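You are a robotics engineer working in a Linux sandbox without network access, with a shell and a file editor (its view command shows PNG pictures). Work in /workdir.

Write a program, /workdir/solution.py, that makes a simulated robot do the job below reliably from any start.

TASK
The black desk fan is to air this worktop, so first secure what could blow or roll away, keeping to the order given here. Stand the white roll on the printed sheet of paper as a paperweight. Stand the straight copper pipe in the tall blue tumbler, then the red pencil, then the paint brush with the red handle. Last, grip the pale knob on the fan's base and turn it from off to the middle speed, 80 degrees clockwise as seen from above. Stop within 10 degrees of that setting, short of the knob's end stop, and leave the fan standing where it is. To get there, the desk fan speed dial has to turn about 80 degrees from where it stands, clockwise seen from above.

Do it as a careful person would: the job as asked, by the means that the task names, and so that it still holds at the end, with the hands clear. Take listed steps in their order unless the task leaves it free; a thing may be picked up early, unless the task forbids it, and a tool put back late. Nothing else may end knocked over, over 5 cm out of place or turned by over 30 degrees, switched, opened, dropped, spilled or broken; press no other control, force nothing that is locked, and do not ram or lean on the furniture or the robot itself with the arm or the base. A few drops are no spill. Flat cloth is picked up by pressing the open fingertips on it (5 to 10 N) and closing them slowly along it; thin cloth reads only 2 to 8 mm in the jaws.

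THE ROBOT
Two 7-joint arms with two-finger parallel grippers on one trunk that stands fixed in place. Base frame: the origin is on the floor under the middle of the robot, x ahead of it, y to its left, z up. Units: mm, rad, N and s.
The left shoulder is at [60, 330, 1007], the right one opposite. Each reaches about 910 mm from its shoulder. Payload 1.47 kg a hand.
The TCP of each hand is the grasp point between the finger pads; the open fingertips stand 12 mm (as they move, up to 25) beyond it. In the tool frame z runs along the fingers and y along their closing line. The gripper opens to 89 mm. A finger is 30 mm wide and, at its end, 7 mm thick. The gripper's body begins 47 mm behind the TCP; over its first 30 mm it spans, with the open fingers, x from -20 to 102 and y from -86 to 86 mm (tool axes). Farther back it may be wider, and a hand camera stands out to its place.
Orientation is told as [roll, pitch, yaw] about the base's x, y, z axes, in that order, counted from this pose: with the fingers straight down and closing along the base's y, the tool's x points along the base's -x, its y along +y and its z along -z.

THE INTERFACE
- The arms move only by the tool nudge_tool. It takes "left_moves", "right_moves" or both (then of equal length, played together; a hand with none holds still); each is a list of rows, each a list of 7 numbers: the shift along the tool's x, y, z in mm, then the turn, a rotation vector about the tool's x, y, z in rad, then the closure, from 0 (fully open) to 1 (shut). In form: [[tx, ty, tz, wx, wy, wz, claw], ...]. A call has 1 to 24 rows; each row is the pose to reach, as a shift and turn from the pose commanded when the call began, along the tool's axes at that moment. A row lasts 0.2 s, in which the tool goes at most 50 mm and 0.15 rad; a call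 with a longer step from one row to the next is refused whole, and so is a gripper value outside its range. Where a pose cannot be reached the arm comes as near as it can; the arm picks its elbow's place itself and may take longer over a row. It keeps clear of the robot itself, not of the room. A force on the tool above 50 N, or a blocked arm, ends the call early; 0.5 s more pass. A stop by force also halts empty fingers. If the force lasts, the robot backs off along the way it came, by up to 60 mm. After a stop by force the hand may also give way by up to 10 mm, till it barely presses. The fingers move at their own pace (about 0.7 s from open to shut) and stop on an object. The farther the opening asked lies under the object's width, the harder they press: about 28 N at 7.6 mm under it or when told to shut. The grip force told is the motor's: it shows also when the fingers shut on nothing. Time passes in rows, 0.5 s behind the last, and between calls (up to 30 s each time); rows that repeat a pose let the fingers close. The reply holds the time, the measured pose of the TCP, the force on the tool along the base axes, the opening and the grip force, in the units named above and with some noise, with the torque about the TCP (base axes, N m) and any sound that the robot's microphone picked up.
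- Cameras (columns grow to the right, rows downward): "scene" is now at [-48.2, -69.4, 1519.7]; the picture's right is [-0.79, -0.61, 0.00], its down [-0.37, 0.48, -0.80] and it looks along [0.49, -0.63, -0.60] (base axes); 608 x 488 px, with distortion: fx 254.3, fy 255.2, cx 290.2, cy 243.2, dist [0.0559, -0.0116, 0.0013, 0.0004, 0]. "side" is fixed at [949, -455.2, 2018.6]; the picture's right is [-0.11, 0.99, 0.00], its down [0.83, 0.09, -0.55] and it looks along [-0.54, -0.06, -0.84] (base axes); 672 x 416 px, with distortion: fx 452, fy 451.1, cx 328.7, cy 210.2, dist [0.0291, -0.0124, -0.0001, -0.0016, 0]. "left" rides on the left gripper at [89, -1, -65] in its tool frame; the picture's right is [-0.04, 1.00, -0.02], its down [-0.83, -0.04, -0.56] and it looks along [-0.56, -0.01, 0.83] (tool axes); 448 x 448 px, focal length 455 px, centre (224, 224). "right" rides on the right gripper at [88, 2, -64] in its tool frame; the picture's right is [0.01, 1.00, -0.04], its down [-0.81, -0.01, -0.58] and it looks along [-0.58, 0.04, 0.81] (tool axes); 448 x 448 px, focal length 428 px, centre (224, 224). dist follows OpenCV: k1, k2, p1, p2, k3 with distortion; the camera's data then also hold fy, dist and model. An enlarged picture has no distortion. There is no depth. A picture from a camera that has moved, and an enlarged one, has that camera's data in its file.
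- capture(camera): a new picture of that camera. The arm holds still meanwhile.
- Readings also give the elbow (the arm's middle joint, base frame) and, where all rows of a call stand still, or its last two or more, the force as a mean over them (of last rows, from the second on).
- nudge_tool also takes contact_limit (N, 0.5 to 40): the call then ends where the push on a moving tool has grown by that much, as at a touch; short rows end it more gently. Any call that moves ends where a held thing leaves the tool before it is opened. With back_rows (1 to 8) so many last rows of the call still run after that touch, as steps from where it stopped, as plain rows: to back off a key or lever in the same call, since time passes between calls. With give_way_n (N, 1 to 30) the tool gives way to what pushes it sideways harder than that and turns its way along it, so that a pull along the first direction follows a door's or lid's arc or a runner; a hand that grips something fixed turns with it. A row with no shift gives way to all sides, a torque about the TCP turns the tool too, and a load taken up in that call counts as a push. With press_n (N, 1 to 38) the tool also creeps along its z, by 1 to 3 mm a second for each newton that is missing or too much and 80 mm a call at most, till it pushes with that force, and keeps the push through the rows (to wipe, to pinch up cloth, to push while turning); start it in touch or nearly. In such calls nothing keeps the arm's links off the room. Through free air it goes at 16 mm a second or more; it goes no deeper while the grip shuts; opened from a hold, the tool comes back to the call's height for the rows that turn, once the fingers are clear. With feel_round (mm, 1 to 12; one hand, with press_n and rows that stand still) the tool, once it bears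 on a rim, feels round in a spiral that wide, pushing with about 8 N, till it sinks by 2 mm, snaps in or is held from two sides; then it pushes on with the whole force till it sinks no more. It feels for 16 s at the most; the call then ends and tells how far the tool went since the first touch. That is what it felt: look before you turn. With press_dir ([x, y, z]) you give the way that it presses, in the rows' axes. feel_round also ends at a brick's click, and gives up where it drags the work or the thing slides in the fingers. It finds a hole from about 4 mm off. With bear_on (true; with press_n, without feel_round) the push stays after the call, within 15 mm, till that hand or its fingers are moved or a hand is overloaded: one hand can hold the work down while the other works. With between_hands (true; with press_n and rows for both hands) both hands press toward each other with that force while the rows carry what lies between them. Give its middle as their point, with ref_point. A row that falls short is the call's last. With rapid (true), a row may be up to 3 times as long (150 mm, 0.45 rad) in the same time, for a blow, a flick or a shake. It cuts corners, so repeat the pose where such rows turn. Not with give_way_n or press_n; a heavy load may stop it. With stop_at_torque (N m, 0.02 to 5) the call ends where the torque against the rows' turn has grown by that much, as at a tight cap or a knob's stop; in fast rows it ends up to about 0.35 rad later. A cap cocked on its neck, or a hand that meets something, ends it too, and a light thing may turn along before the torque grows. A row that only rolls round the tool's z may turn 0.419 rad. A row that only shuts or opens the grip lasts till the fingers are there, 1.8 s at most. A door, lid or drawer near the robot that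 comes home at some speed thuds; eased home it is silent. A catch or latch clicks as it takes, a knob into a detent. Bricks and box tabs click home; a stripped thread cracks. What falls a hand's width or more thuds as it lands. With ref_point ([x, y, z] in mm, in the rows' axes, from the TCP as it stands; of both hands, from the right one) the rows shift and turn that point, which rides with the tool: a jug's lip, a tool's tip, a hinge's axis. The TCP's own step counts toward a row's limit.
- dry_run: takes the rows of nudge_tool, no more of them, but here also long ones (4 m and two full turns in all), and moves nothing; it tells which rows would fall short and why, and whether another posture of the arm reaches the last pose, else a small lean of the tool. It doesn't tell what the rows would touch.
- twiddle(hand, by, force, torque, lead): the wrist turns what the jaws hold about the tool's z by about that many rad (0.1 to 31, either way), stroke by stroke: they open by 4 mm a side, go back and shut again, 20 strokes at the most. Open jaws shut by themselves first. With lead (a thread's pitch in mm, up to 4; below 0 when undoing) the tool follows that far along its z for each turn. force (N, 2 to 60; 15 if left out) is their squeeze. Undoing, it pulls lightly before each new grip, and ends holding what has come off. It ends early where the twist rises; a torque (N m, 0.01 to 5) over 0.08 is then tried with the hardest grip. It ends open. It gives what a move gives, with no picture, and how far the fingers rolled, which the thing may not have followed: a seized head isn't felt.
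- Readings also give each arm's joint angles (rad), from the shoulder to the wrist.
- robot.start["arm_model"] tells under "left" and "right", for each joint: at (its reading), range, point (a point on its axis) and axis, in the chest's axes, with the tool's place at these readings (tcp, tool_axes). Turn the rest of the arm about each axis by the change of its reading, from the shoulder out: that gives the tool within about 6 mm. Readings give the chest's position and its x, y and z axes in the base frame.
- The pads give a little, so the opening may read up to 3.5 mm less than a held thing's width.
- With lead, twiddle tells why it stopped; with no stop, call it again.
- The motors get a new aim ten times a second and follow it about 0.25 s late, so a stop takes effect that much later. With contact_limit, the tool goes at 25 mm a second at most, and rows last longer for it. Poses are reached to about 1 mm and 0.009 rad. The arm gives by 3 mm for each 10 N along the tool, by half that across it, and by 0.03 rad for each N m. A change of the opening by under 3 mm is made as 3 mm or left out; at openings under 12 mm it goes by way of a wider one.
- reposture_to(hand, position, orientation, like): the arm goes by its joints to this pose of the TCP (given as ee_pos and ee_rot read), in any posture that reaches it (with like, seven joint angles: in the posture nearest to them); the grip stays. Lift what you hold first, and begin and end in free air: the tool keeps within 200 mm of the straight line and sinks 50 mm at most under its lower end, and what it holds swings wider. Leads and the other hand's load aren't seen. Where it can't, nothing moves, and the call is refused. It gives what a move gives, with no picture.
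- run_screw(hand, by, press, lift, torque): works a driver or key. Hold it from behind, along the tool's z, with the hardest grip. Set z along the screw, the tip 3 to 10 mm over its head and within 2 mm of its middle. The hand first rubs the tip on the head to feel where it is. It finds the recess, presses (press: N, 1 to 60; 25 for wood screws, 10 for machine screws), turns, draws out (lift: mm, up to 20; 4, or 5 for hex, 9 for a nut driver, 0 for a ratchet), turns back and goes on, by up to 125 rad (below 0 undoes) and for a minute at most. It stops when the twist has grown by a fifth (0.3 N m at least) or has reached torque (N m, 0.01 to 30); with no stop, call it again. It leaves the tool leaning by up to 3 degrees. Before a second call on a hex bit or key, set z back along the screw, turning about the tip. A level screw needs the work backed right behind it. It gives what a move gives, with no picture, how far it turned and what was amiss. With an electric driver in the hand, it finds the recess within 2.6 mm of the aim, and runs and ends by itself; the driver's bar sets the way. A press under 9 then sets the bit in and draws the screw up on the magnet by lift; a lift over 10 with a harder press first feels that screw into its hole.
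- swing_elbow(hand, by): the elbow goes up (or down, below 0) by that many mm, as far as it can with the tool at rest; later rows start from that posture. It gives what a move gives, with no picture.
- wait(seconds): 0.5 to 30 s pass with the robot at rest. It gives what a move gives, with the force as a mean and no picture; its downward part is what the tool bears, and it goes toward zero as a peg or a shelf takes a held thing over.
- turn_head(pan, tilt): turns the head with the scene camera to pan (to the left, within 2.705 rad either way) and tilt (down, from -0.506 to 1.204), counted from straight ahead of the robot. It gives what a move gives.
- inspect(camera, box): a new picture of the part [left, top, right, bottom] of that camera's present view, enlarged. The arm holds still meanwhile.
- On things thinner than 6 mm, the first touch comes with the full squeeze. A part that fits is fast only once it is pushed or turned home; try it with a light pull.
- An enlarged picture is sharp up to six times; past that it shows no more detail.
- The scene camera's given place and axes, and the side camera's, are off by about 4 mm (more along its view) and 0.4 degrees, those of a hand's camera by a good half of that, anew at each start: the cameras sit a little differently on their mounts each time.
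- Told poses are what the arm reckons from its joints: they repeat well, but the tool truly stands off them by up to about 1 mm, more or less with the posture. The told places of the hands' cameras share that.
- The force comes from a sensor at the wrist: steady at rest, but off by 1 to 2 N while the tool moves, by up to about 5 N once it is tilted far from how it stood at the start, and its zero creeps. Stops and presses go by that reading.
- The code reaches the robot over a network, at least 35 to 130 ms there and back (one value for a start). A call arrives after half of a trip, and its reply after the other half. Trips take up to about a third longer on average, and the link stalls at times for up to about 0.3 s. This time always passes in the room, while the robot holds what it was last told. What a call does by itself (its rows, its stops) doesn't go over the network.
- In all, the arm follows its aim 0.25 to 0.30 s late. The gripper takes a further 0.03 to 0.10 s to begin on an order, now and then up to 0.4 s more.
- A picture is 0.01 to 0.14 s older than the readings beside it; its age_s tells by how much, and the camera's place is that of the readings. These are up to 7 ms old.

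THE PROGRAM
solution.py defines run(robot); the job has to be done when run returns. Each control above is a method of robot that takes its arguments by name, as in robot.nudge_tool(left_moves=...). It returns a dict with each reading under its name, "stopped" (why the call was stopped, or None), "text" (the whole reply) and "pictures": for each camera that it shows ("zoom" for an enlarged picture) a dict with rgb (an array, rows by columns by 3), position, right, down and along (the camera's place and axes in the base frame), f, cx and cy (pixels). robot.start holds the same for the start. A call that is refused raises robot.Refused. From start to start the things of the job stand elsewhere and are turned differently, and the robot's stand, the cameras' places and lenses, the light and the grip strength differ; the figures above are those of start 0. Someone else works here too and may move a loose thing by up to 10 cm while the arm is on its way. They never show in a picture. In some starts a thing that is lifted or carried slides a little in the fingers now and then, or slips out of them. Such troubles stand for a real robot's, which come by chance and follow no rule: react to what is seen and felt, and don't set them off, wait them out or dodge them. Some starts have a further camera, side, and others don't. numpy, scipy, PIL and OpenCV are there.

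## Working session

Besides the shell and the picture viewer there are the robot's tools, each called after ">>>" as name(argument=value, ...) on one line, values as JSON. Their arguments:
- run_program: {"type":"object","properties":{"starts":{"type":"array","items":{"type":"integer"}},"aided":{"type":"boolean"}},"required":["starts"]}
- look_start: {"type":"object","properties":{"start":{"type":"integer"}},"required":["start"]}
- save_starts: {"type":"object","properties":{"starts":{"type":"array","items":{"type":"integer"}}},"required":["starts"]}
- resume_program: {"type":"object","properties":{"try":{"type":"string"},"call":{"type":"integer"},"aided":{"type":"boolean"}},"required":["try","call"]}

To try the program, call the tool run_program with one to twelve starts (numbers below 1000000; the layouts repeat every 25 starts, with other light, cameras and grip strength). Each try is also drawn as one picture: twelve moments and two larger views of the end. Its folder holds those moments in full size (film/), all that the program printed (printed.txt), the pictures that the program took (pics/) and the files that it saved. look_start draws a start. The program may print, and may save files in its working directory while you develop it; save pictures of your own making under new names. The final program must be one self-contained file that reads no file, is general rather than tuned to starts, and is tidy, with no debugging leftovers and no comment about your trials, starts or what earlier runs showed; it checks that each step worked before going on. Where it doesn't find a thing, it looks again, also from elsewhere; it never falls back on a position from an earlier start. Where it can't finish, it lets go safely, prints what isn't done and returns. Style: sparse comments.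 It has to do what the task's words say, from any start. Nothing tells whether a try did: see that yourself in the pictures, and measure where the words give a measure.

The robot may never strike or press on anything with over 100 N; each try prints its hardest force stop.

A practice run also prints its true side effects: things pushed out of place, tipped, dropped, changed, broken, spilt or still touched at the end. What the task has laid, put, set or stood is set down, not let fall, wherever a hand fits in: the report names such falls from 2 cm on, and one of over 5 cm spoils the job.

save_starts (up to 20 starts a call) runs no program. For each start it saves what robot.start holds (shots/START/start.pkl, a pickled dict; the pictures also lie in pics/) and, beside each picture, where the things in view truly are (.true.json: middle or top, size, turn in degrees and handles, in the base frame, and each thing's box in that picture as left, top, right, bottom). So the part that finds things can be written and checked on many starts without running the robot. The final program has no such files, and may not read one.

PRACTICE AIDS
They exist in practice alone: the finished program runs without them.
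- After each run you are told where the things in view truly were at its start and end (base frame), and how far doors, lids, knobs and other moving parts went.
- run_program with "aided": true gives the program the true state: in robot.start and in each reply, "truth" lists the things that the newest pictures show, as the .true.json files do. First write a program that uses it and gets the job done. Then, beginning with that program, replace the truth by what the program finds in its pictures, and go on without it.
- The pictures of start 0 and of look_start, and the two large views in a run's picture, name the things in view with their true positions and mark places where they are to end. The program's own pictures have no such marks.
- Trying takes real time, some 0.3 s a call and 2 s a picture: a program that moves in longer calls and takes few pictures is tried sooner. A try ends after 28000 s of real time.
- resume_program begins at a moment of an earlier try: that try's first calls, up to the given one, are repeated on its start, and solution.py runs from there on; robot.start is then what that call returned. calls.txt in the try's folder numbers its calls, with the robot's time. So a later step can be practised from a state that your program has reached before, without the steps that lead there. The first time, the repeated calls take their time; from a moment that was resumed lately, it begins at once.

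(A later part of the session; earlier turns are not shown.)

```bash
cd /workdir && cat src/a_geometry.py src/b_body.py src/c_world.py
```

```text
"""Weigh the sheet down, stand pipe, pencil and brush in the tumbler, then set the fan's knob.

Lengths are in mm, angles in rad; poses are 4 x 4 matrices in the base frame.
"""
from contextlib import contextmanager, suppress
from dataclasses import dataclass, replace
from functools import partial
from itertools import product

import cv2
import numpy as np
from scipy import ndimage
from scipy.optimize import least_squares
from scipy.spatial.transform import Rotation

SIDES = ("left", "right")
FULL_GAP = 89.0
UP = np.array([0.0, 0.0, 1.0])
FINGERS_DOWN = np.diag([-1.0, 1.0, -1.0])
rad = np.radians


class Trouble(Exception):
    """A step did not work out."""


class NoWay(Trouble):
    """An arm cannot get where it should."""


class Missing(Trouble):
    """A thing was not found."""


class Refusal(Trouble):
    """The robot refused a call."""


# ---------------------------------------------------------------- geometry

def norm(v):
    return np.linalg.norm(v, axis=-1)


def unit(v):
    v = np.asarray(v, float)
    return v / np.maximum(norm(v), 1e-12)[..., None]


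def turn(vector):
    return Rotation.from_rotvec(vector).as_matrix()


def turn_vector(matrix):
    return Rotation.from_matrix(matrix).as_rotvec()


def heading(angle):
    return np.stack([np.cos(angle), np.sin(angle), np.zeros_like(angle, float)], -1)


def bearing(v):
    return np.arctan2(v[..., 1], v[..., 0])


def wrapped(angle, period=2 * np.pi):
    return (angle + period / 2) % period - period / 2


def pose_of(position, axes=np.eye(3)):
    pose = np.eye(4)
    pose[:3, :3], pose[:3, 3] = axes, position
    return pose


def apply(pose, points):
    return np.asarray(points, float) @ pose[:3, :3].T + pose[:3, 3]


def shifted(pose, by):
    return pose_of(by) @ pose


def turned_about(pose, point, vector):
    axes = turn(vector)
    return pose_of(point - axes @ point, axes) @ pose


def angle_between(a, b):
    return norm(turn_vector(b[:3, :3] @ a[:3, :3].T))


def between(a, b, steps):
    twist = turn_vector(b[:3, :3] @ a[:3, :3].T)
    return [pose_of(a[:3, 3] + (b[:3, 3] - a[:3, 3]) * k, turn(twist * k) @ a[:3, :3])
            for k in np.arange(1, steps + 1) / steps]


def tool_axes(azimuth, tilt, camera_up=False):
    """The fingers lean by tilt from straight down toward azimuth and close on a level line."""
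    axes = turn(UP * azimuth) @ turn([0, -tilt, 0]) @ FINGERS_DOWN
    return axes @ np.diag([-1.0, -1.0, 1.0]) if camera_up else axes


def camera_pose(eye, target, roll=0.0):
    along = unit(target - eye)
    right = unit(np.cross(along, UP))
    return pose_of(eye, np.c_[right, np.cross(along, right), along] @ turn(UP * roll))


def roll_pitch_yaw(axes):
    turned = axes @ FINGERS_DOWN
    yaw = bearing(turned[:, 0])
    rest = turn(-UP * yaw) @ turned
    return [float(np.arctan2(-rest[1, 2], rest[1, 1])), float(np.arctan2(-rest[2, 0], rest[0, 0])), float(yaw)]


def knuckle_angle(gap):
    return np.arcsin((gap / 2 - 9) / 55)


def tip_length(gap):
    return 55 * np.cos(knuckle_angle(gap)) - 30


def box_distance(*outside):
    """Signed distance to a box, from how far a point lies outside it along each axis."""
    return np.sqrt(sum(np.maximum(d, 0) ** 2 for d in outside)) + np.minimum(np.maximum.reduce(outside), 0)
# ---------------------------------------------------------------- the robot's body

# Balls (link, x, y, z, radius) round the upright right arm, from its shoulder; the left is its mirror image.
ARM_BALLS = np.array([
    [0, 0, 0, -160, 58], [0, 0, 0, -80, 56], [0, 0, 0, 0, 62],
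    [1, 0, 80, 0, 58], [1, 0, 82, 60, 56], [1, 0, 75, 115, 56], [1, 0, 0, 110, 56], [1, 0, 0, 170, 52],
    [2, 10, 0, 225, 52], [2, 52, 25, 293, 54], [2, 52, -25, 293, 52],
    [3, 52, -75, 293, 52], [3, 15, -80, 338, 48], [3, -25, -70, 385, 52], [3, -25, 0, 385, 52], [3, -25, 0, 440, 48],
    [4, -25, 0, 490, 48], [4, -25, -45, 540, 42], [4, -25, -68, 590, 40], [4, -25, -62, 635, 45],
    [5, -25, 20, 635, 49], [5, -25, -20, 635, 45], [5, -65, 0, 630, 48], [5, -101, 0, 628, 48], [5, -101, 0, 675, 44],
], float)
TRUNK_BALLS = np.array([[-105, 0, z, 50] for z in range(800, 1450, 70)] + [[-105, 0, 1540, 135]], float)
ELBOW_BALLS = range(8, 20)
FINGER_BALLS = 16


def hand_balls(gap, camera):
    """Balls (x, y, z, radius) round the hand in the tool frame; those of the fingers come last."""
    half, tip, angle = gap / 2, tip_length(gap), knuckle_angle(gap) + 0.455
    middle = [[0, 0, -170, 44], [-40, 0, -114, 22], [-40, 0, -97, 22], [60, 0, -112, 14],
              [*apply(camera, [0, 0, -16]), 21]]
    paired = [[0, 45, -168, 14], [0, 12, -140, 40], [0, 22, -105, 36], [0, 28, -72, 29],
              [0, 35 + 47 * np.sin(angle), -91 + 47 * np.cos(angle), 12],
              [0, half + 26, tip - 63, 12], [0, half + 11, tip - 48, 11],
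              [0, half + 7, tip - 32, 9], [0, half + 7, tip - 18, 9]]
    paired += [[x, half + 3.5, tip - back, 4] for x in (-12, 12) for back in (4, 20, 37)]
    return np.array(middle + [[x, s * y, z, r] for x, y, z, r in paired for s in (-1, 1)])


def ball_gaps(a, a_radii, b, b_radii):
    squares = (a ** 2).sum(-1)[..., None] + (b ** 2).sum(-1)[..., None, :] - 2 * a @ np.swapaxes(b, -1, -2)
    return (np.sqrt(np.maximum(squares, 0)) - a_radii[:, None] - b_radii).min((-1, -2))


class Chain:
    """The kinematics of one arm, for many postures at once."""

    def __init__(self, start, side):
        model = start["arm_model"][side]
        chest = pose_of(start["chest position"], np.array(start["chest axes"]).T)
        self.low, self.high = np.array(model["range"]).T
        self.points = apply(chest, model["point"])
        self.axes = unit(np.array(model["axis"]) @ chest[:3, :3].T)
        upright = self.links(-np.array([model["at"]]))[0]
        self.tool = upright[6] @ chest @ pose_of(model["tcp"], turn(turn_vector(np.array(model["tool_axes"]).T)))
        self.points = np.array([apply(link, p) for link, p in zip(upright, self.points)])
        self.axes = np.array([link[:3, :3] @ a for link, a in zip(upright, self.axes)])
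        self.shoulder = self.points[1]
        self.sense = np.sign(self.axes[0, 2])

    def links(self, q):
        links = np.zeros((len(q), 7, 4, 4))
        axes = turn((q[:, :, None] * self.axes).reshape(-1, 3)).reshape(-1, 7, 3, 3)
        links[..., :3, :3], links[..., 3, 3] = axes, 1
        links[..., :3, 3] = self.points - (axes @ self.points[:, :, None])[..., 0]
        for j in range(1, 7):
            links[:, j] = links[:, j - 1] @ links[:, j]
        return links

    def pose(self, q):
        poses = self.links(np.atleast_2d(q))[:, 6] @ self.tool
        return poses[0] if np.ndim(q) == 1 else poses

    def balls(self, q, on_tool):
        links = self.links(q)
        upright = np.r_[ARM_BALLS[:, 1:4] * [1, self.sense, 1] + self.shoulder, apply(self.tool, on_tool[:, :3])]
        owner = np.r_[ARM_BALLS[:, 0], np.full(len(on_tool), 6)]
        parts = [upright[owner == j] @ links[:, j, :3, :3].transpose(0, 2, 1) + links[:, j, None, :3, 3]
                 for j in range(7)]
        return np.concatenate(parts, 1), np.r_[ARM_BALLS[:, 4], on_tool[:, 3]]

    def step(self, q, goals):
        links = self.links(q)
        tool = links[:, 6] @ self.tool
        axes = (links[..., :3, :3] @ self.axes[:, :, None])[..., 0]
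        points = (links[..., :3, :3] @ self.points[:, :, None])[..., 0] + links[..., :3, 3]
        rates = np.concatenate([np.cross(axes, tool[:, None, :3, 3] - points) / 300, axes], 2)
        miss = np.c_[(goals[:, :3, 3] - tool[:, :3, 3]) / 300,
                     turn_vector(goals[:, :3, :3] @ tool[:, :3, :3].transpose(0, 2, 1))]
        change = (rates @ np.linalg.solve(rates.transpose(0, 2, 1) @ rates + 4e-4 * np.eye(6), miss[..., None]))[..., 0]
        change /= np.maximum(1, np.abs(change).max(1, keepdims=True) / 0.5)
        return np.clip(q + change, self.low + 0.04, self.high - 0.04), norm(miss) * 300

    def solve(self, q, goals, rounds=30):
        """Postures near q that reach the goals, and which of them do."""
        q, miss = np.array(q, float), np.full(len(q), np.inf)
        goals = np.broadcast_to(goals, (len(q), 4, 4))
        for _ in range(rounds):
            todo = miss > 0.3
            if not todo.any():
                break
            q[todo], miss[todo] = self.step(q[todo], goals[todo])
        return q, miss < 1.0

    def guesses(self, goals, rng):
        wrist = goals[:, :3, 3] - 240 * goals[:, :3, 2] - self.shoulder
        q = rng.uniform([-0.5, 0, -0.9, 0.9, -2.8, -0.8, -2.8], [0.5, 1.1, 0.9, 1.9, 2.8, 1.6, 2.8], (len(goals), 7))
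        cramped = norm(wrist[:, :2]) < 250
        q[cramped, :4] = rng.uniform([-2.5, -1.2, -2.5, 1.8], [2.5, 1.6, 2.5, 2.9], (cramped.sum(), 4))
        q[:, 0] = wrapped(q[:, 0] + self.sense * bearing(wrist))
        return q

    def strain(self, q):
        """A cost for nearing a joint's limit or full stretch."""
        spare = np.minimum(q - self.low, self.high - q)
        return (np.maximum(0, 1 - spare / 0.35) ** 2).sum(-1) * 2 + np.maximum(0, 1 - (q[..., 3] - 0.5) / 0.35) ** 2
# ---------------------------------------------------------------- what is known of the worktop

ROUND = ("roll", "tumbler")
RODS = ("pipe", "pencil", "brush")
USUAL_SIZE = {"roll": [71, 71, 96], "sheet": [208, 147, 0.5], "tumbler": [73, 73, 180],
              "pipe": [120, 14, 14], "pencil": [126, 13, 7], "brush": [220, 51, 17]}
TUMBLER_WALL = 3.5
KNOB_SHARE = 0.081


@dataclass
class Thing:
    """Its frame lies on the worktop under its middle, x along its length. The fan's lies under the knob."""
    name: str
    pose: np.ndarray
    size: np.ndarray

    @property
    def foot(self):
        return self.pose[:3, 3]

    @property
    def middle(self):
        return apply(self.pose, [0, 0, self.size[2] / 2])

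    @property
    def yaw(self):
        return bearing(self.pose[:3, 0])

    @property
    def upright(self):
        return self.pose[2, 2] > 0.9

    def at(self, foot, yaw):
        return replace(self, pose=pose_of(foot, turn(UP * yaw)))

    def corners(self):
        if self.name in ROUND:
            ring = heading(np.linspace(0, 2 * np.pi, 40, endpoint=False)) / 2
        else:
            ring = np.array([[-1, -1, 0], [1, -1, 0], [1, 1, 0], [-1, 1, 0]]) / 2
        return apply(self.pose, np.r_[ring, ring + UP] * self.size)

    def footprint(self):
        return apply(self.pose, [[x, y, 0] for x, y in product(np.linspace(-0.5, 0.5, 7), (-0.4, 0.4))] * self.size)

    def balls(self):
        """Balls round it as a load. Those of the roll also cover where it would hang if it slid down."""
        length, width, height = self.size
        if self.name in ROUND:
            centres = np.array(list(product((-0.2, 0.2), (-0.2, 0.2), (-0.2, 0.15, 0.5, 0.8)))) * self.size
            radii = np.full(len(centres), height / 4)
        else:
            radii = np.linspace(width / 2, height * 0.7, 8)
            centres = [[x, 0, height / 2] for x in np.linspace(radii[0] / 2 - length / 2, length / 2 - 6, 8)]
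        return np.c_[apply(self.pose, centres), radii]

    def distance(self, points):
        x, y, z = np.moveaxis((points - self.foot) @ self.pose[:3, :3], -1, 0)
        length, width, height = self.size
        if self.name == "fan":
            return fan_distance(x / height, y / height, z / height) * height
        if self.name == "knob":
            return box_distance(np.hypot(x, y) - 1.1 * width, z - height)
        if self.name == "tumbler":
            return box_distance(np.abs(np.hypot(x, y) - (width - TUMBLER_WALL) / 2) - TUMBLER_WALL / 2, z - height)
        if self.name == "roll":
            return box_distance(np.hypot(x, y) - width / 2, np.abs(z - height / 2) - height / 2)
        return box_distance(np.abs(x) - length / 2, np.abs(y) - width / 2, z - height)


def fan_distance(x, y, z):
    """Distance to base, column, motor and guard in units of the fan's height; the fan faces along x."""
    off_axis = np.hypot(y, z - 0.665)
    return np.minimum.reduce([
        box_distance(np.hypot(x + 0.16, y) - 0.26, z - 0.04),
        box_distance(np.hypot(x + 0.15, y) - 0.055, z - 0.6),
        box_distance(off_axis - 0.15, np.abs(x + 0.3) - 0.15),
        box_distance(off_axis - 0.335, np.abs(x + 0.07) - 0.02),
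        box_distance(off_axis - 0.215, np.abs(x + 0.07)) - 0.11])


def knob_of(fan):
    """The knob's frame lies on its pedestal, x along its ridge."""
    width = KNOB_SHARE * fan.size[2]
    return Thing("knob", shifted(fan.pose, 1.13 * width * UP), width * np.array([1, 1, 0.81]))


class Worktop:
    """A grid over the worktop: its extent, where it is bare, and the other things that stand on it."""
    CELL = 10.0

    def __init__(self, level, points, plain):
        self.origin = np.r_[points[:, :2].min(0) - 150, level]
        cells = np.round(self.cells(points)).astype(int)
        shape, flat = tuple(cells.max(0)[:2] + 15), np.abs(points[:, 2] - level) < 30

        def count(chosen):
            index = np.ravel_multi_index(cells[chosen, :2].T, shape)
            return np.bincount(index, minlength=np.prod(shape)).reshape(shape)

        heights = np.zeros(shape)
        np.maximum.at(heights, tuple(cells[:, :2].T), points[:, 2] - level)
        heights = ndimage.grey_opening(heights, 3)
        self.heights = heights * (heights > 50)
        self.seen = ndimage.binary_opening(ndimage.binary_closing(count(flat) > 0), iterations=2)
        self.littered = count(flat & ~plain) > 0.3 * count(flat)
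        extent = ndimage.binary_fill_holes(ndimage.binary_closing(self.seen | (self.heights > 0), iterations=6))
        self.inland = (ndimage.distance_transform_edt(extent) - ndimage.distance_transform_edt(~extent)) * self.CELL
        self.points = np.dstack([*np.indices(shape), np.zeros(shape)]) * self.CELL + self.origin
        self.free = self.bare = None
        self.discount([])

    def cells(self, points):
        return (points - self.origin) / self.CELL

    def discount(self, things):
        """Take out what belongs to things that have a model of their own."""
        for thing in things:
            self.littered[thing.distance(self.points) < 25] = False
            if thing.name == "fan":
                self.heights[thing.distance(self.points + self.heights[..., None] * UP) < 60] = 0
            elif thing.name in ROUND:
                self.heights[(thing.distance(self.points) < 35) & (self.heights < thing.size[2] + 50)] = 0
        empty = (np.arange(50) * self.CELL > self.heights[..., None]) | (self.heights[..., None] == 0)
        self.free = (ndimage.distance_transform_edt(empty) - 0.5) * self.CELL
        self.bare = ndimage.distance_transform_edt(self.seen & ~self.littered & (self.heights == 0)) * self.CELL

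    def sample(self, grid, points, beyond=0.0):
        cells = np.moveaxis(self.cells(np.atleast_2d(points)), -1, 0)[:grid.ndim]
        return ndimage.map_coordinates(grid, cells, float, order=1, cval=beyond).reshape(points.shape[:-1])


class World:
    def __init__(self, shoulders):
        self.shoulders = shoulders
        self.level = None
        self.things = {}
        self.leads = {}
        self.doubted = []
        self.worktop = None

    @contextmanager
    def keeping_off(self, thing, growth):
        self.things["berth"] = Thing("block", thing.pose, thing.size + growth)
        try:
            yield
        finally:
            del self.things["berth"]

    def reach(self, points):
        return np.minimum(*[norm(points - shoulder) for shoulder in self.shoulders])

    def inland(self, points):
        """How far each point lies within the worktop's edge."""
        return self.worktop.sample(self.worktop.inland, points, -500.0)

    def distance(self, points, skip=()):
        distances = [thing.distance(points) for name, thing in self.things.items() if name not in (*skip, "sheet")]
        return np.minimum.reduce(distances + [self.worktop.sample(self.worktop.free, points, 500.0)])

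    def spare(self, points, skip=()):
        """How much bare worktop there is round each point."""
        distances = [thing.distance(points) for name, thing in self.things.items() if name not in skip]
        return np.minimum.reduce(distances + [self.worktop.sample(self.worktop.bare, points)])

    def spots(self, radius, skip=()):
        points = self.worktop.points.reshape(-1, 3) * [1, 1, 0] + self.level * UP
        return points[self.spare(points, skip) > radius]
```

```bash
cd /workdir && cat src/g_plan.py src/h_look.py
```

```text
# ---------------------------------------------------------------- choosing grips and places

PAD = np.array([[x, 0, -z] for x in np.linspace(-15, 15, 31) for z in range(37)], float)
HOVER = 55.0
RELAY_COST = 3.0
FALL_COST = 0.05
# Where along a rod it may be gripped and how wide it is there, as shares of its size, and the cost.
PLAIN_GRIPS = [(along, 1, 0) for along in (-0.38, -0.2, 0, 0.2, 0.38)]
BRUSH_GRIPS = [(-0.3, 1, 0), (-0.19, 1, 0), (-0.42, 1, 2), (0.12, 0.4, 0), (0.36, 0.6, 1)]
# How far off the tumbler's axis a rod's lower end is put, as a share of its width, and its outward lean in degrees.
SEATING = {"pipe": (0.06, 8.5), "pencil": (0.17, 4.5), "brush": (0.19, -4.5)}


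@dataclass
class Grip:
    """The tool's pose and the gripped point in the thing's frame. Jaws set on with a skew swing it into line."""
    pose: np.ndarray
    point: np.ndarray
    width: float
    cost: float
    opening: float = FULL_GAP
    skew: float = 0.0

    def swung(self, pose, share=1.0):
        return turned_about(pose, apply(pose, self.point), UP * self.skew * share)

    def on(self, pose):
        return self.swung(pose) @ self.pose

    def sagged(self, angle):
        """The grip after the thing's long end has sunk between the pads."""
        return replace(self, pose=turned_about(self.pose, self.point, angle * unit(np.cross(UP, self.point))))


@dataclass
class Pick:
    arm: Arm
    thing: Thing
    grip: Grip
    posture: np.ndarray
    cost: float
    relay: np.ndarray = None


@dataclass
class Seat:
    """Where a rod is let go: the tool's pose and the rod's lower end, in the tumbler's frame."""
    tumbler: Thing
    pose: np.ndarray
    end: np.ndarray


def opening_for(thing, skew=0.0, play=26.0):
    return min(FULL_GAP, (thing.size[1] + 22 * abs(np.sin(skew))) / np.cos(skew) + play)


def release_gap(rod):
    return rod.size[1] + (20 if rod.name == "brush" else 6)


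def lowest_corner(axes, gap):
    return ((PAD + tip_length(gap) * UP) @ axes[2]).min()


def low_grip(axes, width, height):
    """The pose in which the pads just reach the ground and bear on a low thing at the origin."""
    pad, lowest = (PAD + tip_length(width) * UP) @ axes.T, lowest_corner(axes, width)
    x, y, _ = pad[pad[:, 2] < lowest + height].mean(0)
    return pose_of([-x, -y, -lowest], axes)


def roll_grips(roll):
    _, width, height = roll.size
    point = (height - 24) * UP
    azimuths = range(0, 360, 15) if roll.upright else range(-30, 31, 10)
    tilts = (0, 20, 40, 50, 60, 70, 80) if roll.upright else range(30, 91, 15)
    for azimuth, tilt, camera_up in product(azimuths, tilts, (False, True)):
        axes = tool_axes(rad(azimuth), rad(tilt), camera_up)
        cost = (tilt / 80 if roll.upright else azimuth / 25) ** 2
        yield Grip(pose_of(point - 5 * axes[:, 2], axes), point, width, cost)


def rod_grips(rod):
    length, width, height = rod.size
    places = BRUSH_GRIPS if rod.name == "brush" else PLAIN_GRIPS
    for (along, across, cost), tilt, camera_up in product(places, range(-60, 61, 15), (False, True)):
        point = np.array([along * length, 0, 0])
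        pose = low_grip(tool_axes(0.0, rad(tilt), camera_up), across * width, height)
        yield Grip(shifted(pose, point), point, across * width, cost + (tilt / 60) ** 4)


def grips_for(world, thing, skew, play):
    """Those grips at that skew that do not swing the thing against another."""
    opening, shares = opening_for(thing, skew, play), np.linspace(0, 1, 6 if skew else 1)
    for grip, angle in product(rod_grips(thing) if thing.name in RODS else roll_grips(thing), {skew, -skew}):
        tilt = np.arccos(np.clip(-grip.on(thing.pose)[2, 2], -1, 1))
        grip = replace(grip, opening=opening, skew=angle, cost=grip.cost + 30 * (skew * tilt) ** 2)
        swing = [replace(thing, pose=grip.swung(thing.pose, share)).balls() for share in shares]
        room = [(world.distance(balls[:, :3], [thing.name]) - balls[:, 3]).min() for balls in swing]
        if min(room) >= min(room[0], 3):
            yield grip


def pick_way(goal):
    """From the grip straight up, then back to where the hand's camera sees the place."""
    return [goal] + [shifted(goal, HOVER * UP - back * goal[:3, 2]) for back in (0, 25, 50, 75)]


def placing_way(goal):
    """Covers the empty hand's way out, and ends over the place."""
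    way = pick_way(goal)
    return way[::-1] + way[1:2]


def pick_costs(arm, thing, poses, grips):
    ways = [pick_way(grip.on(pose)) for pose in poses for grip in grips]
    costs, postures = arm.track(ways, grips[0].opening, [thing.name], tries=8)
    costs = costs.reshape(len(poses), -1) + [grip.cost for grip in grips]
    return costs, postures.reshape(len(poses), -1, 7)


def sheet_places(world, roll):
    offsets = np.array([[0, 0, 0], [-25, 0, 0], [25, 0, 0], [-50, 0, 0], [50, 0, 0], [0, -20, 0], [0, 20, 0]])
    feet = apply(world.things["sheet"].pose, offsets)
    costs = norm(offsets) / 12 + np.maximum(0, roll.size[0] / 2 + 8 - world.distance(feet, ["roll"]))
    return [pose_of(foot, turn(UP * yaw)) for foot in feet for yaw in rad(range(0, 360, 30))], np.repeat(costs, 12)


def spare_places(body, thing):
    world, places = body.world, []
    for room in (28, 15, 5):
        spots = world.spots(room + 10, [thing.name])
        spots = spots[world.reach(spots) < 800]
        if len(spots) and len(places) < 30:
            laid = [thing.at(spot, body.rng.uniform(0, 2 * np.pi)) for spot in body.rng.choice(spots, 400)]
            places += [other.pose for other in laid if world.spare(other.footprint(), [thing.name]).min() > room]
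    return places[:90]


def seat_for(arm, rod, grip, side):
    """The deepest seat toward that side at which the hand stays clear of the tumbler. The brush goes handle first."""
    tumbler, (off_axis, lean) = arm.world.things["tumbler"], SEATING[rod.name]
    side = side * [1, 0.6 if rod.name == "brush" else 1, 0]
    offset, flip = off_axis * tumbler.size[1] * side, turn(UP * np.pi * (rod.name != "brush" and grip.point[0] > 0))
    upright = pose_of(offset, turn(rad(lean) * np.cross(UP, side)) @ turn([0, np.pi / 2, 0]))
    tool = upright @ pose_of(-rod.size * [1, 0, 1] / 2, flip) @ grip.pose
    balls, heights = hand_balls(release_gap(rod), arm.camera), np.arange(tumbler.size[2] + 80, 9, -2.0)
    centres = tumbler.foot + apply(tool, balls[:, :3]) + heights[:, None, None] * UP
    clear = (tumbler.distance(centres) - balls[:, 3]).min(1) > 3
    lift = heights[max(np.cumprod(clear).sum() - 1, 0)] * UP
    return Seat(tumbler, shifted(tool, lift), offset + lift)


def seats_for(arm, rod, grip):
    return [seat_for(arm, rod, grip, side) for side in np.r_[heading(rad(range(0, 360, 45))), np.zeros((1, 3))]]


def highest_release(rod, tumbler):
    """With its lower end no higher than this, the rod's middle lies well under the rim."""
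    return tumbler.size[2] - rod.size[0] / 2 - 15


def seat_cost(seat, rod, tumbler):
    return FALL_COST * seat.end[2] if seat.end[2] < highest_release(rod, tumbler) else np.inf


def seat_way(seat, yaw):
    """From the seat up, over to the tumbler's axis, and out of its mouth."""
    rim = seat.tumbler.size[2]
    ends = [*np.linspace(seat.end, [*seat.end[:2], rim - 38], 3), (rim - 15) * UP, (rim + 30) * UP]
    return [pose_of(seat.tumbler.foot, turn(UP * yaw)) @ shifted(seat.pose, end - seat.end) for end in ends]


def goal_cost(arm, thing, grip):
    if thing.name == "roll":
        places, costs = sheet_places(arm.world, thing)
        ways = [pick_way(place @ grip.pose) for place in places]
        return (arm.track(ways, FULL_GAP, ["roll"], tries=8)[0] + costs).min()
    tumbler = arm.world.things["tumbler"]
    seat = seat_for(arm, thing, grip, heading(np.pi))
    camera_up = seat.pose[2, 0] > 0
    cost = seat_cost(seat, thing, tumbler) + 0.7 * camera_up
    if np.isinf(cost):
        return cost
    ways = [seat_way(seat, yaw) for yaw in rad(range(0, 360, 20))]
    return cost + arm.track(ways, release_gap(thing), [thing.name, "tumbler"], tries=8)[0].min()


def goal_costs(arm, thing, grips):
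    """Grips that differ only by a turn about the upright share their cost."""
    keys = [tuple(np.round([*grip.pose[2], *grip.pose[:3, 3] @ grip.pose[:3, [0, 2]]], 2)) for grip in grips]
    costs = {key: goal_cost(arm, thing, grip) for key, grip in dict(zip(keys, grips)).items()}
    return np.array([costs[key] for key in keys])


def best_pick(body, thing, grips):
    """The grip that gets the thing to its goal, or else to a place from where another one does."""
    picking = {arm: [part[0] for part in pick_costs(arm, thing, [thing.pose], grips)] for arm in body.arms}
    ending = {arm: goal_costs(arm, thing, grips) for arm in body.arms}
    picks = [Pick(arm, thing, grip, posture, cost) for arm in body.arms
             for grip, posture, cost in zip(grips, picking[arm][1], picking[arm][0] + ending[arm])]
    best = min(picks, key=lambda pick: pick.cost)
    own = np.array([grip.cost for grip in grips])
    square = [replace(grip, skew=0.0, opening=opening_for(thing)) for grip in grips]
    places = spare_places(body, thing)
    if not places or best.cost < min((costs + own).min() for costs in ending.values()) + RELAY_COST:
        return best
    onward = np.full(len(places), np.inf)
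    for arm in body.arms:
        chosen = np.argsort(ending[arm] + own)[:5]
        costs = pick_costs(arm, thing, places, [square[k] for k in chosen])[0]
        onward = np.minimum(onward, (costs + ending[arm][chosen]).min(1))
    for arm in body.arms:
        chosen = np.argsort(picking[arm][0])[:4]
        costs = pick_costs(arm, thing, places, [square[k] for k in chosen])[0] + picking[arm][0][chosen]
        costs = costs / 2 + onward[:, None] + RELAY_COST
        place, k = np.unravel_index(np.argmin(costs), costs.shape)
        if costs[place, k] < best.cost:
            best = Pick(arm, thing, grips[chosen[k]], picking[arm][1][chosen[k]], costs[place, k], places[place])
    return best


def plan_pick(body, thing):
    """In a tight spot, the jaws open less or are set on with a skew."""
    end_for_end = [] if thing.upright else [replace(thing, pose=turned_about(thing.pose, thing.middle, UP * np.pi))]
    for skew, play in ((0, 26), (0, 13), (18, 14), (35, 16), (50, 18)):
        options = [(same, list(grips_for(body.world, same, rad(skew), play))) for same in [thing] + end_for_end]
        picks = [best_pick(body, same, grips) for same, grips in options if grips]
        if any(np.isfinite(pick.cost) for pick in picks):
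            return min(picks, key=lambda pick: pick.cost)
    raise NoWay(f"no arm can take the {thing.name} to its place")


def off_knob(pose):
    return shifted(pose, 10 * UP - 50 * pose[:3, 2])


def knob_ways(knob, angle):
    """Ways back from the end of a clockwise stroke to its start, each with a step away at both ends."""
    width, _, height = knob.size
    ways = []
    for tilt, camera_up, azimuth in product(range(45, 86, 10), (False, True), range(0, 360, 10)):
        grip = shifted(low_grip(tool_axes(rad(azimuth), rad(tilt), camera_up), width, height / 2), knob.foot + 3 * UP)
        arc = [turned_about(grip, knob.foot, -UP * part) for part in np.linspace(angle, 0, 7)]
        ways.append([off_knob(arc[0]), *arc, off_knob(grip)])
    return ways
# ---------------------------------------------------------------- looking for things

# The camera's distance, and its elevations in degrees from the best to the worst.
VIEWS = {"roll": (340, (58, 72, 45)), "sheet": (430, (70, 55, 45)), "tumbler": (330, (88, 78, 62, 48)),
         "knob": (240, (40, 32, 48)), "wide": (520, (75, 60, 45, 35)), **{rod: (340, (75, 60, 45)) for rod in RODS}}
MOST_LOOKS = 30


def survey_triple(body, azimuth):
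    target = TRUNK_BALLS[0, :3] * [1, 1, 0] + 880 * heading(azimuth) + 1060 * UP
    arm = min(body.arms, key=lambda arm: norm(target - arm.chain.shoulder))
    away = (target - arm.chain.shoulder) * [1, 1, 0]
    out, across = unit(away), np.cross(UP, unit(away))
    stands = product(np.clip(norm(away) - 430, 210, 320) + np.array([0, -40, 40, 80]), (640, 610))
    ways = [[arm.aim(camera_pose(arm.chain.shoulder + reach * out + height * UP + shift, target))
             for shift in (-35 * across, 55 * out + 10 * UP, 35 * across)] for reach, height in stands] * 3
    way = ways[body.approach({arm: ways}, FULL_GAP, extras=0.3 * (np.arange(len(ways)) % 8))[1]]
    pictures = [arm.picture()]
    for pose in way[1::-1]:
        arm.move(pose)
        pictures.append(arm.picture())
    return pictures


def survey(body):
    """Chart the worktop that the head faces, sweeping wider till the fan shows."""
    pan, triples = body.readings["head pan, tilt"][0], []
    for sweep in ((30, 10, -10, -30), (-50, 0, 50), (75, -75)):
        for offset in sweep:
            with suppress(NoWay):
                triples.append(survey_triple(body, pan + rad(offset)))
        if triples:
            chart(body.world, triples)
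        if "fan" in body.world.things:
            return
    raise Trouble("the worktop with the fan is nowhere to be seen")


def feel_level(body):
    """Touch three bare spots among the things with the fingertips, for the worktop's exact height."""
    world, gap, errors = body.world, 40.0, []
    spots = world.spots(35)
    if not len(spots):
        raise Trouble("there is no bare spot on the worktop")
    spots = body.rng.choice(spots, 150)
    grips = [low_grip(tool_axes(azimuth, rad(20), True), gap, 1) for azimuth in body.rng.uniform(0, 2 * np.pi, 150)]
    ways = [placing_way(shifted(grip, spot)) for grip, spot in zip(grips, spots)]
    centre = np.mean([thing.foot for thing in world.things.values()], 0)
    extras = norm(spots - centre) / 300 - np.minimum(world.spare(spots), 70) / 20
    for _ in range(3):
        arm, k = body.approach(dict.fromkeys(body.arms, ways), gap, extras=extras)
        with arm.leaving_by(ways[k][-1]):
            errors.append(arm.lower(ways[k][-2], 25))
        extras += 3 * (norm(spots - spots[k]) < 60)
    error = np.median(errors)
    if abs(error) > 23:
        raise Trouble("the worktop was not felt where it was seen")
    world.level += error
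    for thing in world.things.values():
        thing.pose = shifted(thing.pose, error * UP)


def face(arms, target, view, skip, dislike):
    """Point a hand's camera at the target along a clear line of sight; dislike gives a cost for each camera pose."""
    body, (distance, elevations) = arms[0].body, VIEWS[view]
    cameras, extras = [], []
    for (rank, up), around in product(enumerate(rad(elevations)), rad(range(0, 360, 20))):
        sight = np.cos(up) * heading(around) + np.sin(up) * UP
        clear = body.world.distance(target + np.linspace(40, distance, 25)[:, None] * sight, skip).min()
        for roll in (0, np.pi):
            cameras.append(camera_pose(target + distance * sight, target, roll))
            extras.append(0.7 * rank + 4 * np.clip(1 - clear / 60, 0, 2) ** 2 + dislike(cameras[-1]))
    return body.approach({arm: [[arm.aim(camera)] for camera in cameras] for arm in arms}, FULL_GAP, extras=extras)[0]


def spot(arm, name, close=True):
    if name == "knob":
        picture, fan = arm.picture(zoom=2 if close else 1), arm.world.things["fan"]
        x, y, _ = picture.on_level([picture.lens[:2, 2]], knob_of(fan).middle[2])[0]
        found = [fit_knob(picture, fan.at([x, y, fan.foot[2]], fan.yaw))]
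        return picture, [sighting for sighting in found if norm(sighting.thing.foot - fan.foot) < 160]
    picture = arm.picture()
    note_moves(arm.world, picture)
    return picture, sightings(picture, name, arm.world)


def sure(found):
    return bool(found) and found[0].misfit < 1


def calibrate(arm, picture, thing):
    """Seen with the camera turned about, a thing seems to shift by twice the mount's error. Returns it corrected."""
    with suppress(NoWay):
        face([arm], thing.middle, thing.name, [thing.name], lambda camera: 6 * camera[:3, 0] @ picture.axes[:, 0])
        again, found = spot(arm, thing.name)
        if sure(found) and norm(found[0].thing.middle - thing.middle) < 25:
            first, second = [a[:, :2] - np.outer(a[:, 2], a[2, :2]) / a[2, 2] for a in (picture.axes, again.axes)]
            shift = found[0].thing.middle - thing.middle
            arm.mount_error = np.linalg.lstsq(np.r_[first - second, 0.4 * np.eye(2)], np.r_[shift, 0, 0], rcond=None)[0]
            return replace(thing, pose=shifted(thing.pose, first @ arm.mount_error))
    return thing


def sweep_targets(world, origin):
    points = world.worktop.points[::3, ::3].reshape(-1, 3)
    points, targets = points[(world.reach(points) < 900) & (world.inland(points) > 30)], []
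    for point in sorted(points, key=lambda point: norm(point - origin)):
        if all(norm(point - target) > 260 for target in targets):
            targets.append(point)
    return targets


def note_moves(world, picture):
    for name in set(ROUND) & set(world.things):
        for sighting in sightings(picture, name, world)[:1]:
            if sighting.misfit < 0.75 and 20 < norm(sighting.thing.middle - world.things[name].middle) < 160:
                world.things[name] = sighting.thing


def find(body, name, pictures=None):
    """Look closely where the thing was last seen, from two sides, then all over, following up what looks like it.

    The pictures are added to the given list, and taken from elsewhere than those already in it.
    """
    world, pictures = body.world, [] if pictures is None else pictures
    last = world.things.get(name, world.things["fan"]).middle
    visited = [last] * (name in world.things)
    agenda = [(place, name) for place in visited * 2]

    def follow_up(found, at):
        for sighting in found[:8]:
            fresh = all(norm(sighting.thing.middle - place) > 30 for place in visited)
            if sighting.misfit < (4 if fresh else 1):
                visited.append(sighting.thing.middle)
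                agenda.insert(at if sighting.misfit < 2.5 else at + 2, (visited[-1], name))
                at += 1

    def repetition(camera):
        return sum(6 * max(0, 1 - norm(camera[:3, 3] - picture.eye) / 180) for picture in pictures)

    follow_up(world.leads.pop(name, []), len(agenda))
    agenda += [(target, "wide") for target in sweep_targets(world, last) * 2]
    for _ in range(MOST_LOOKS):
        if not agenda:
            break
        target, view = agenda.pop(0)
        with suppress(NoWay):
            arm = face(body.arms, target, view, [name, *RODS], repetition)
            picture, found = spot(arm, name, view == name)
            pictures.append(picture)
            if name == "roll" and not sure(found):
                found = trace_roll(pictures[-3:], world, body.rng)
            if view == name and sure(found):
                thing = found[0].thing if arm.mount_error is not None else calibrate(arm, picture, found[0].thing)
                world.things[name] = thing
                world.worktop.discount([thing])
                return thing
            follow_up(found, 0)
    raise Missing(f"the {name} is nowhere to be seen")
```

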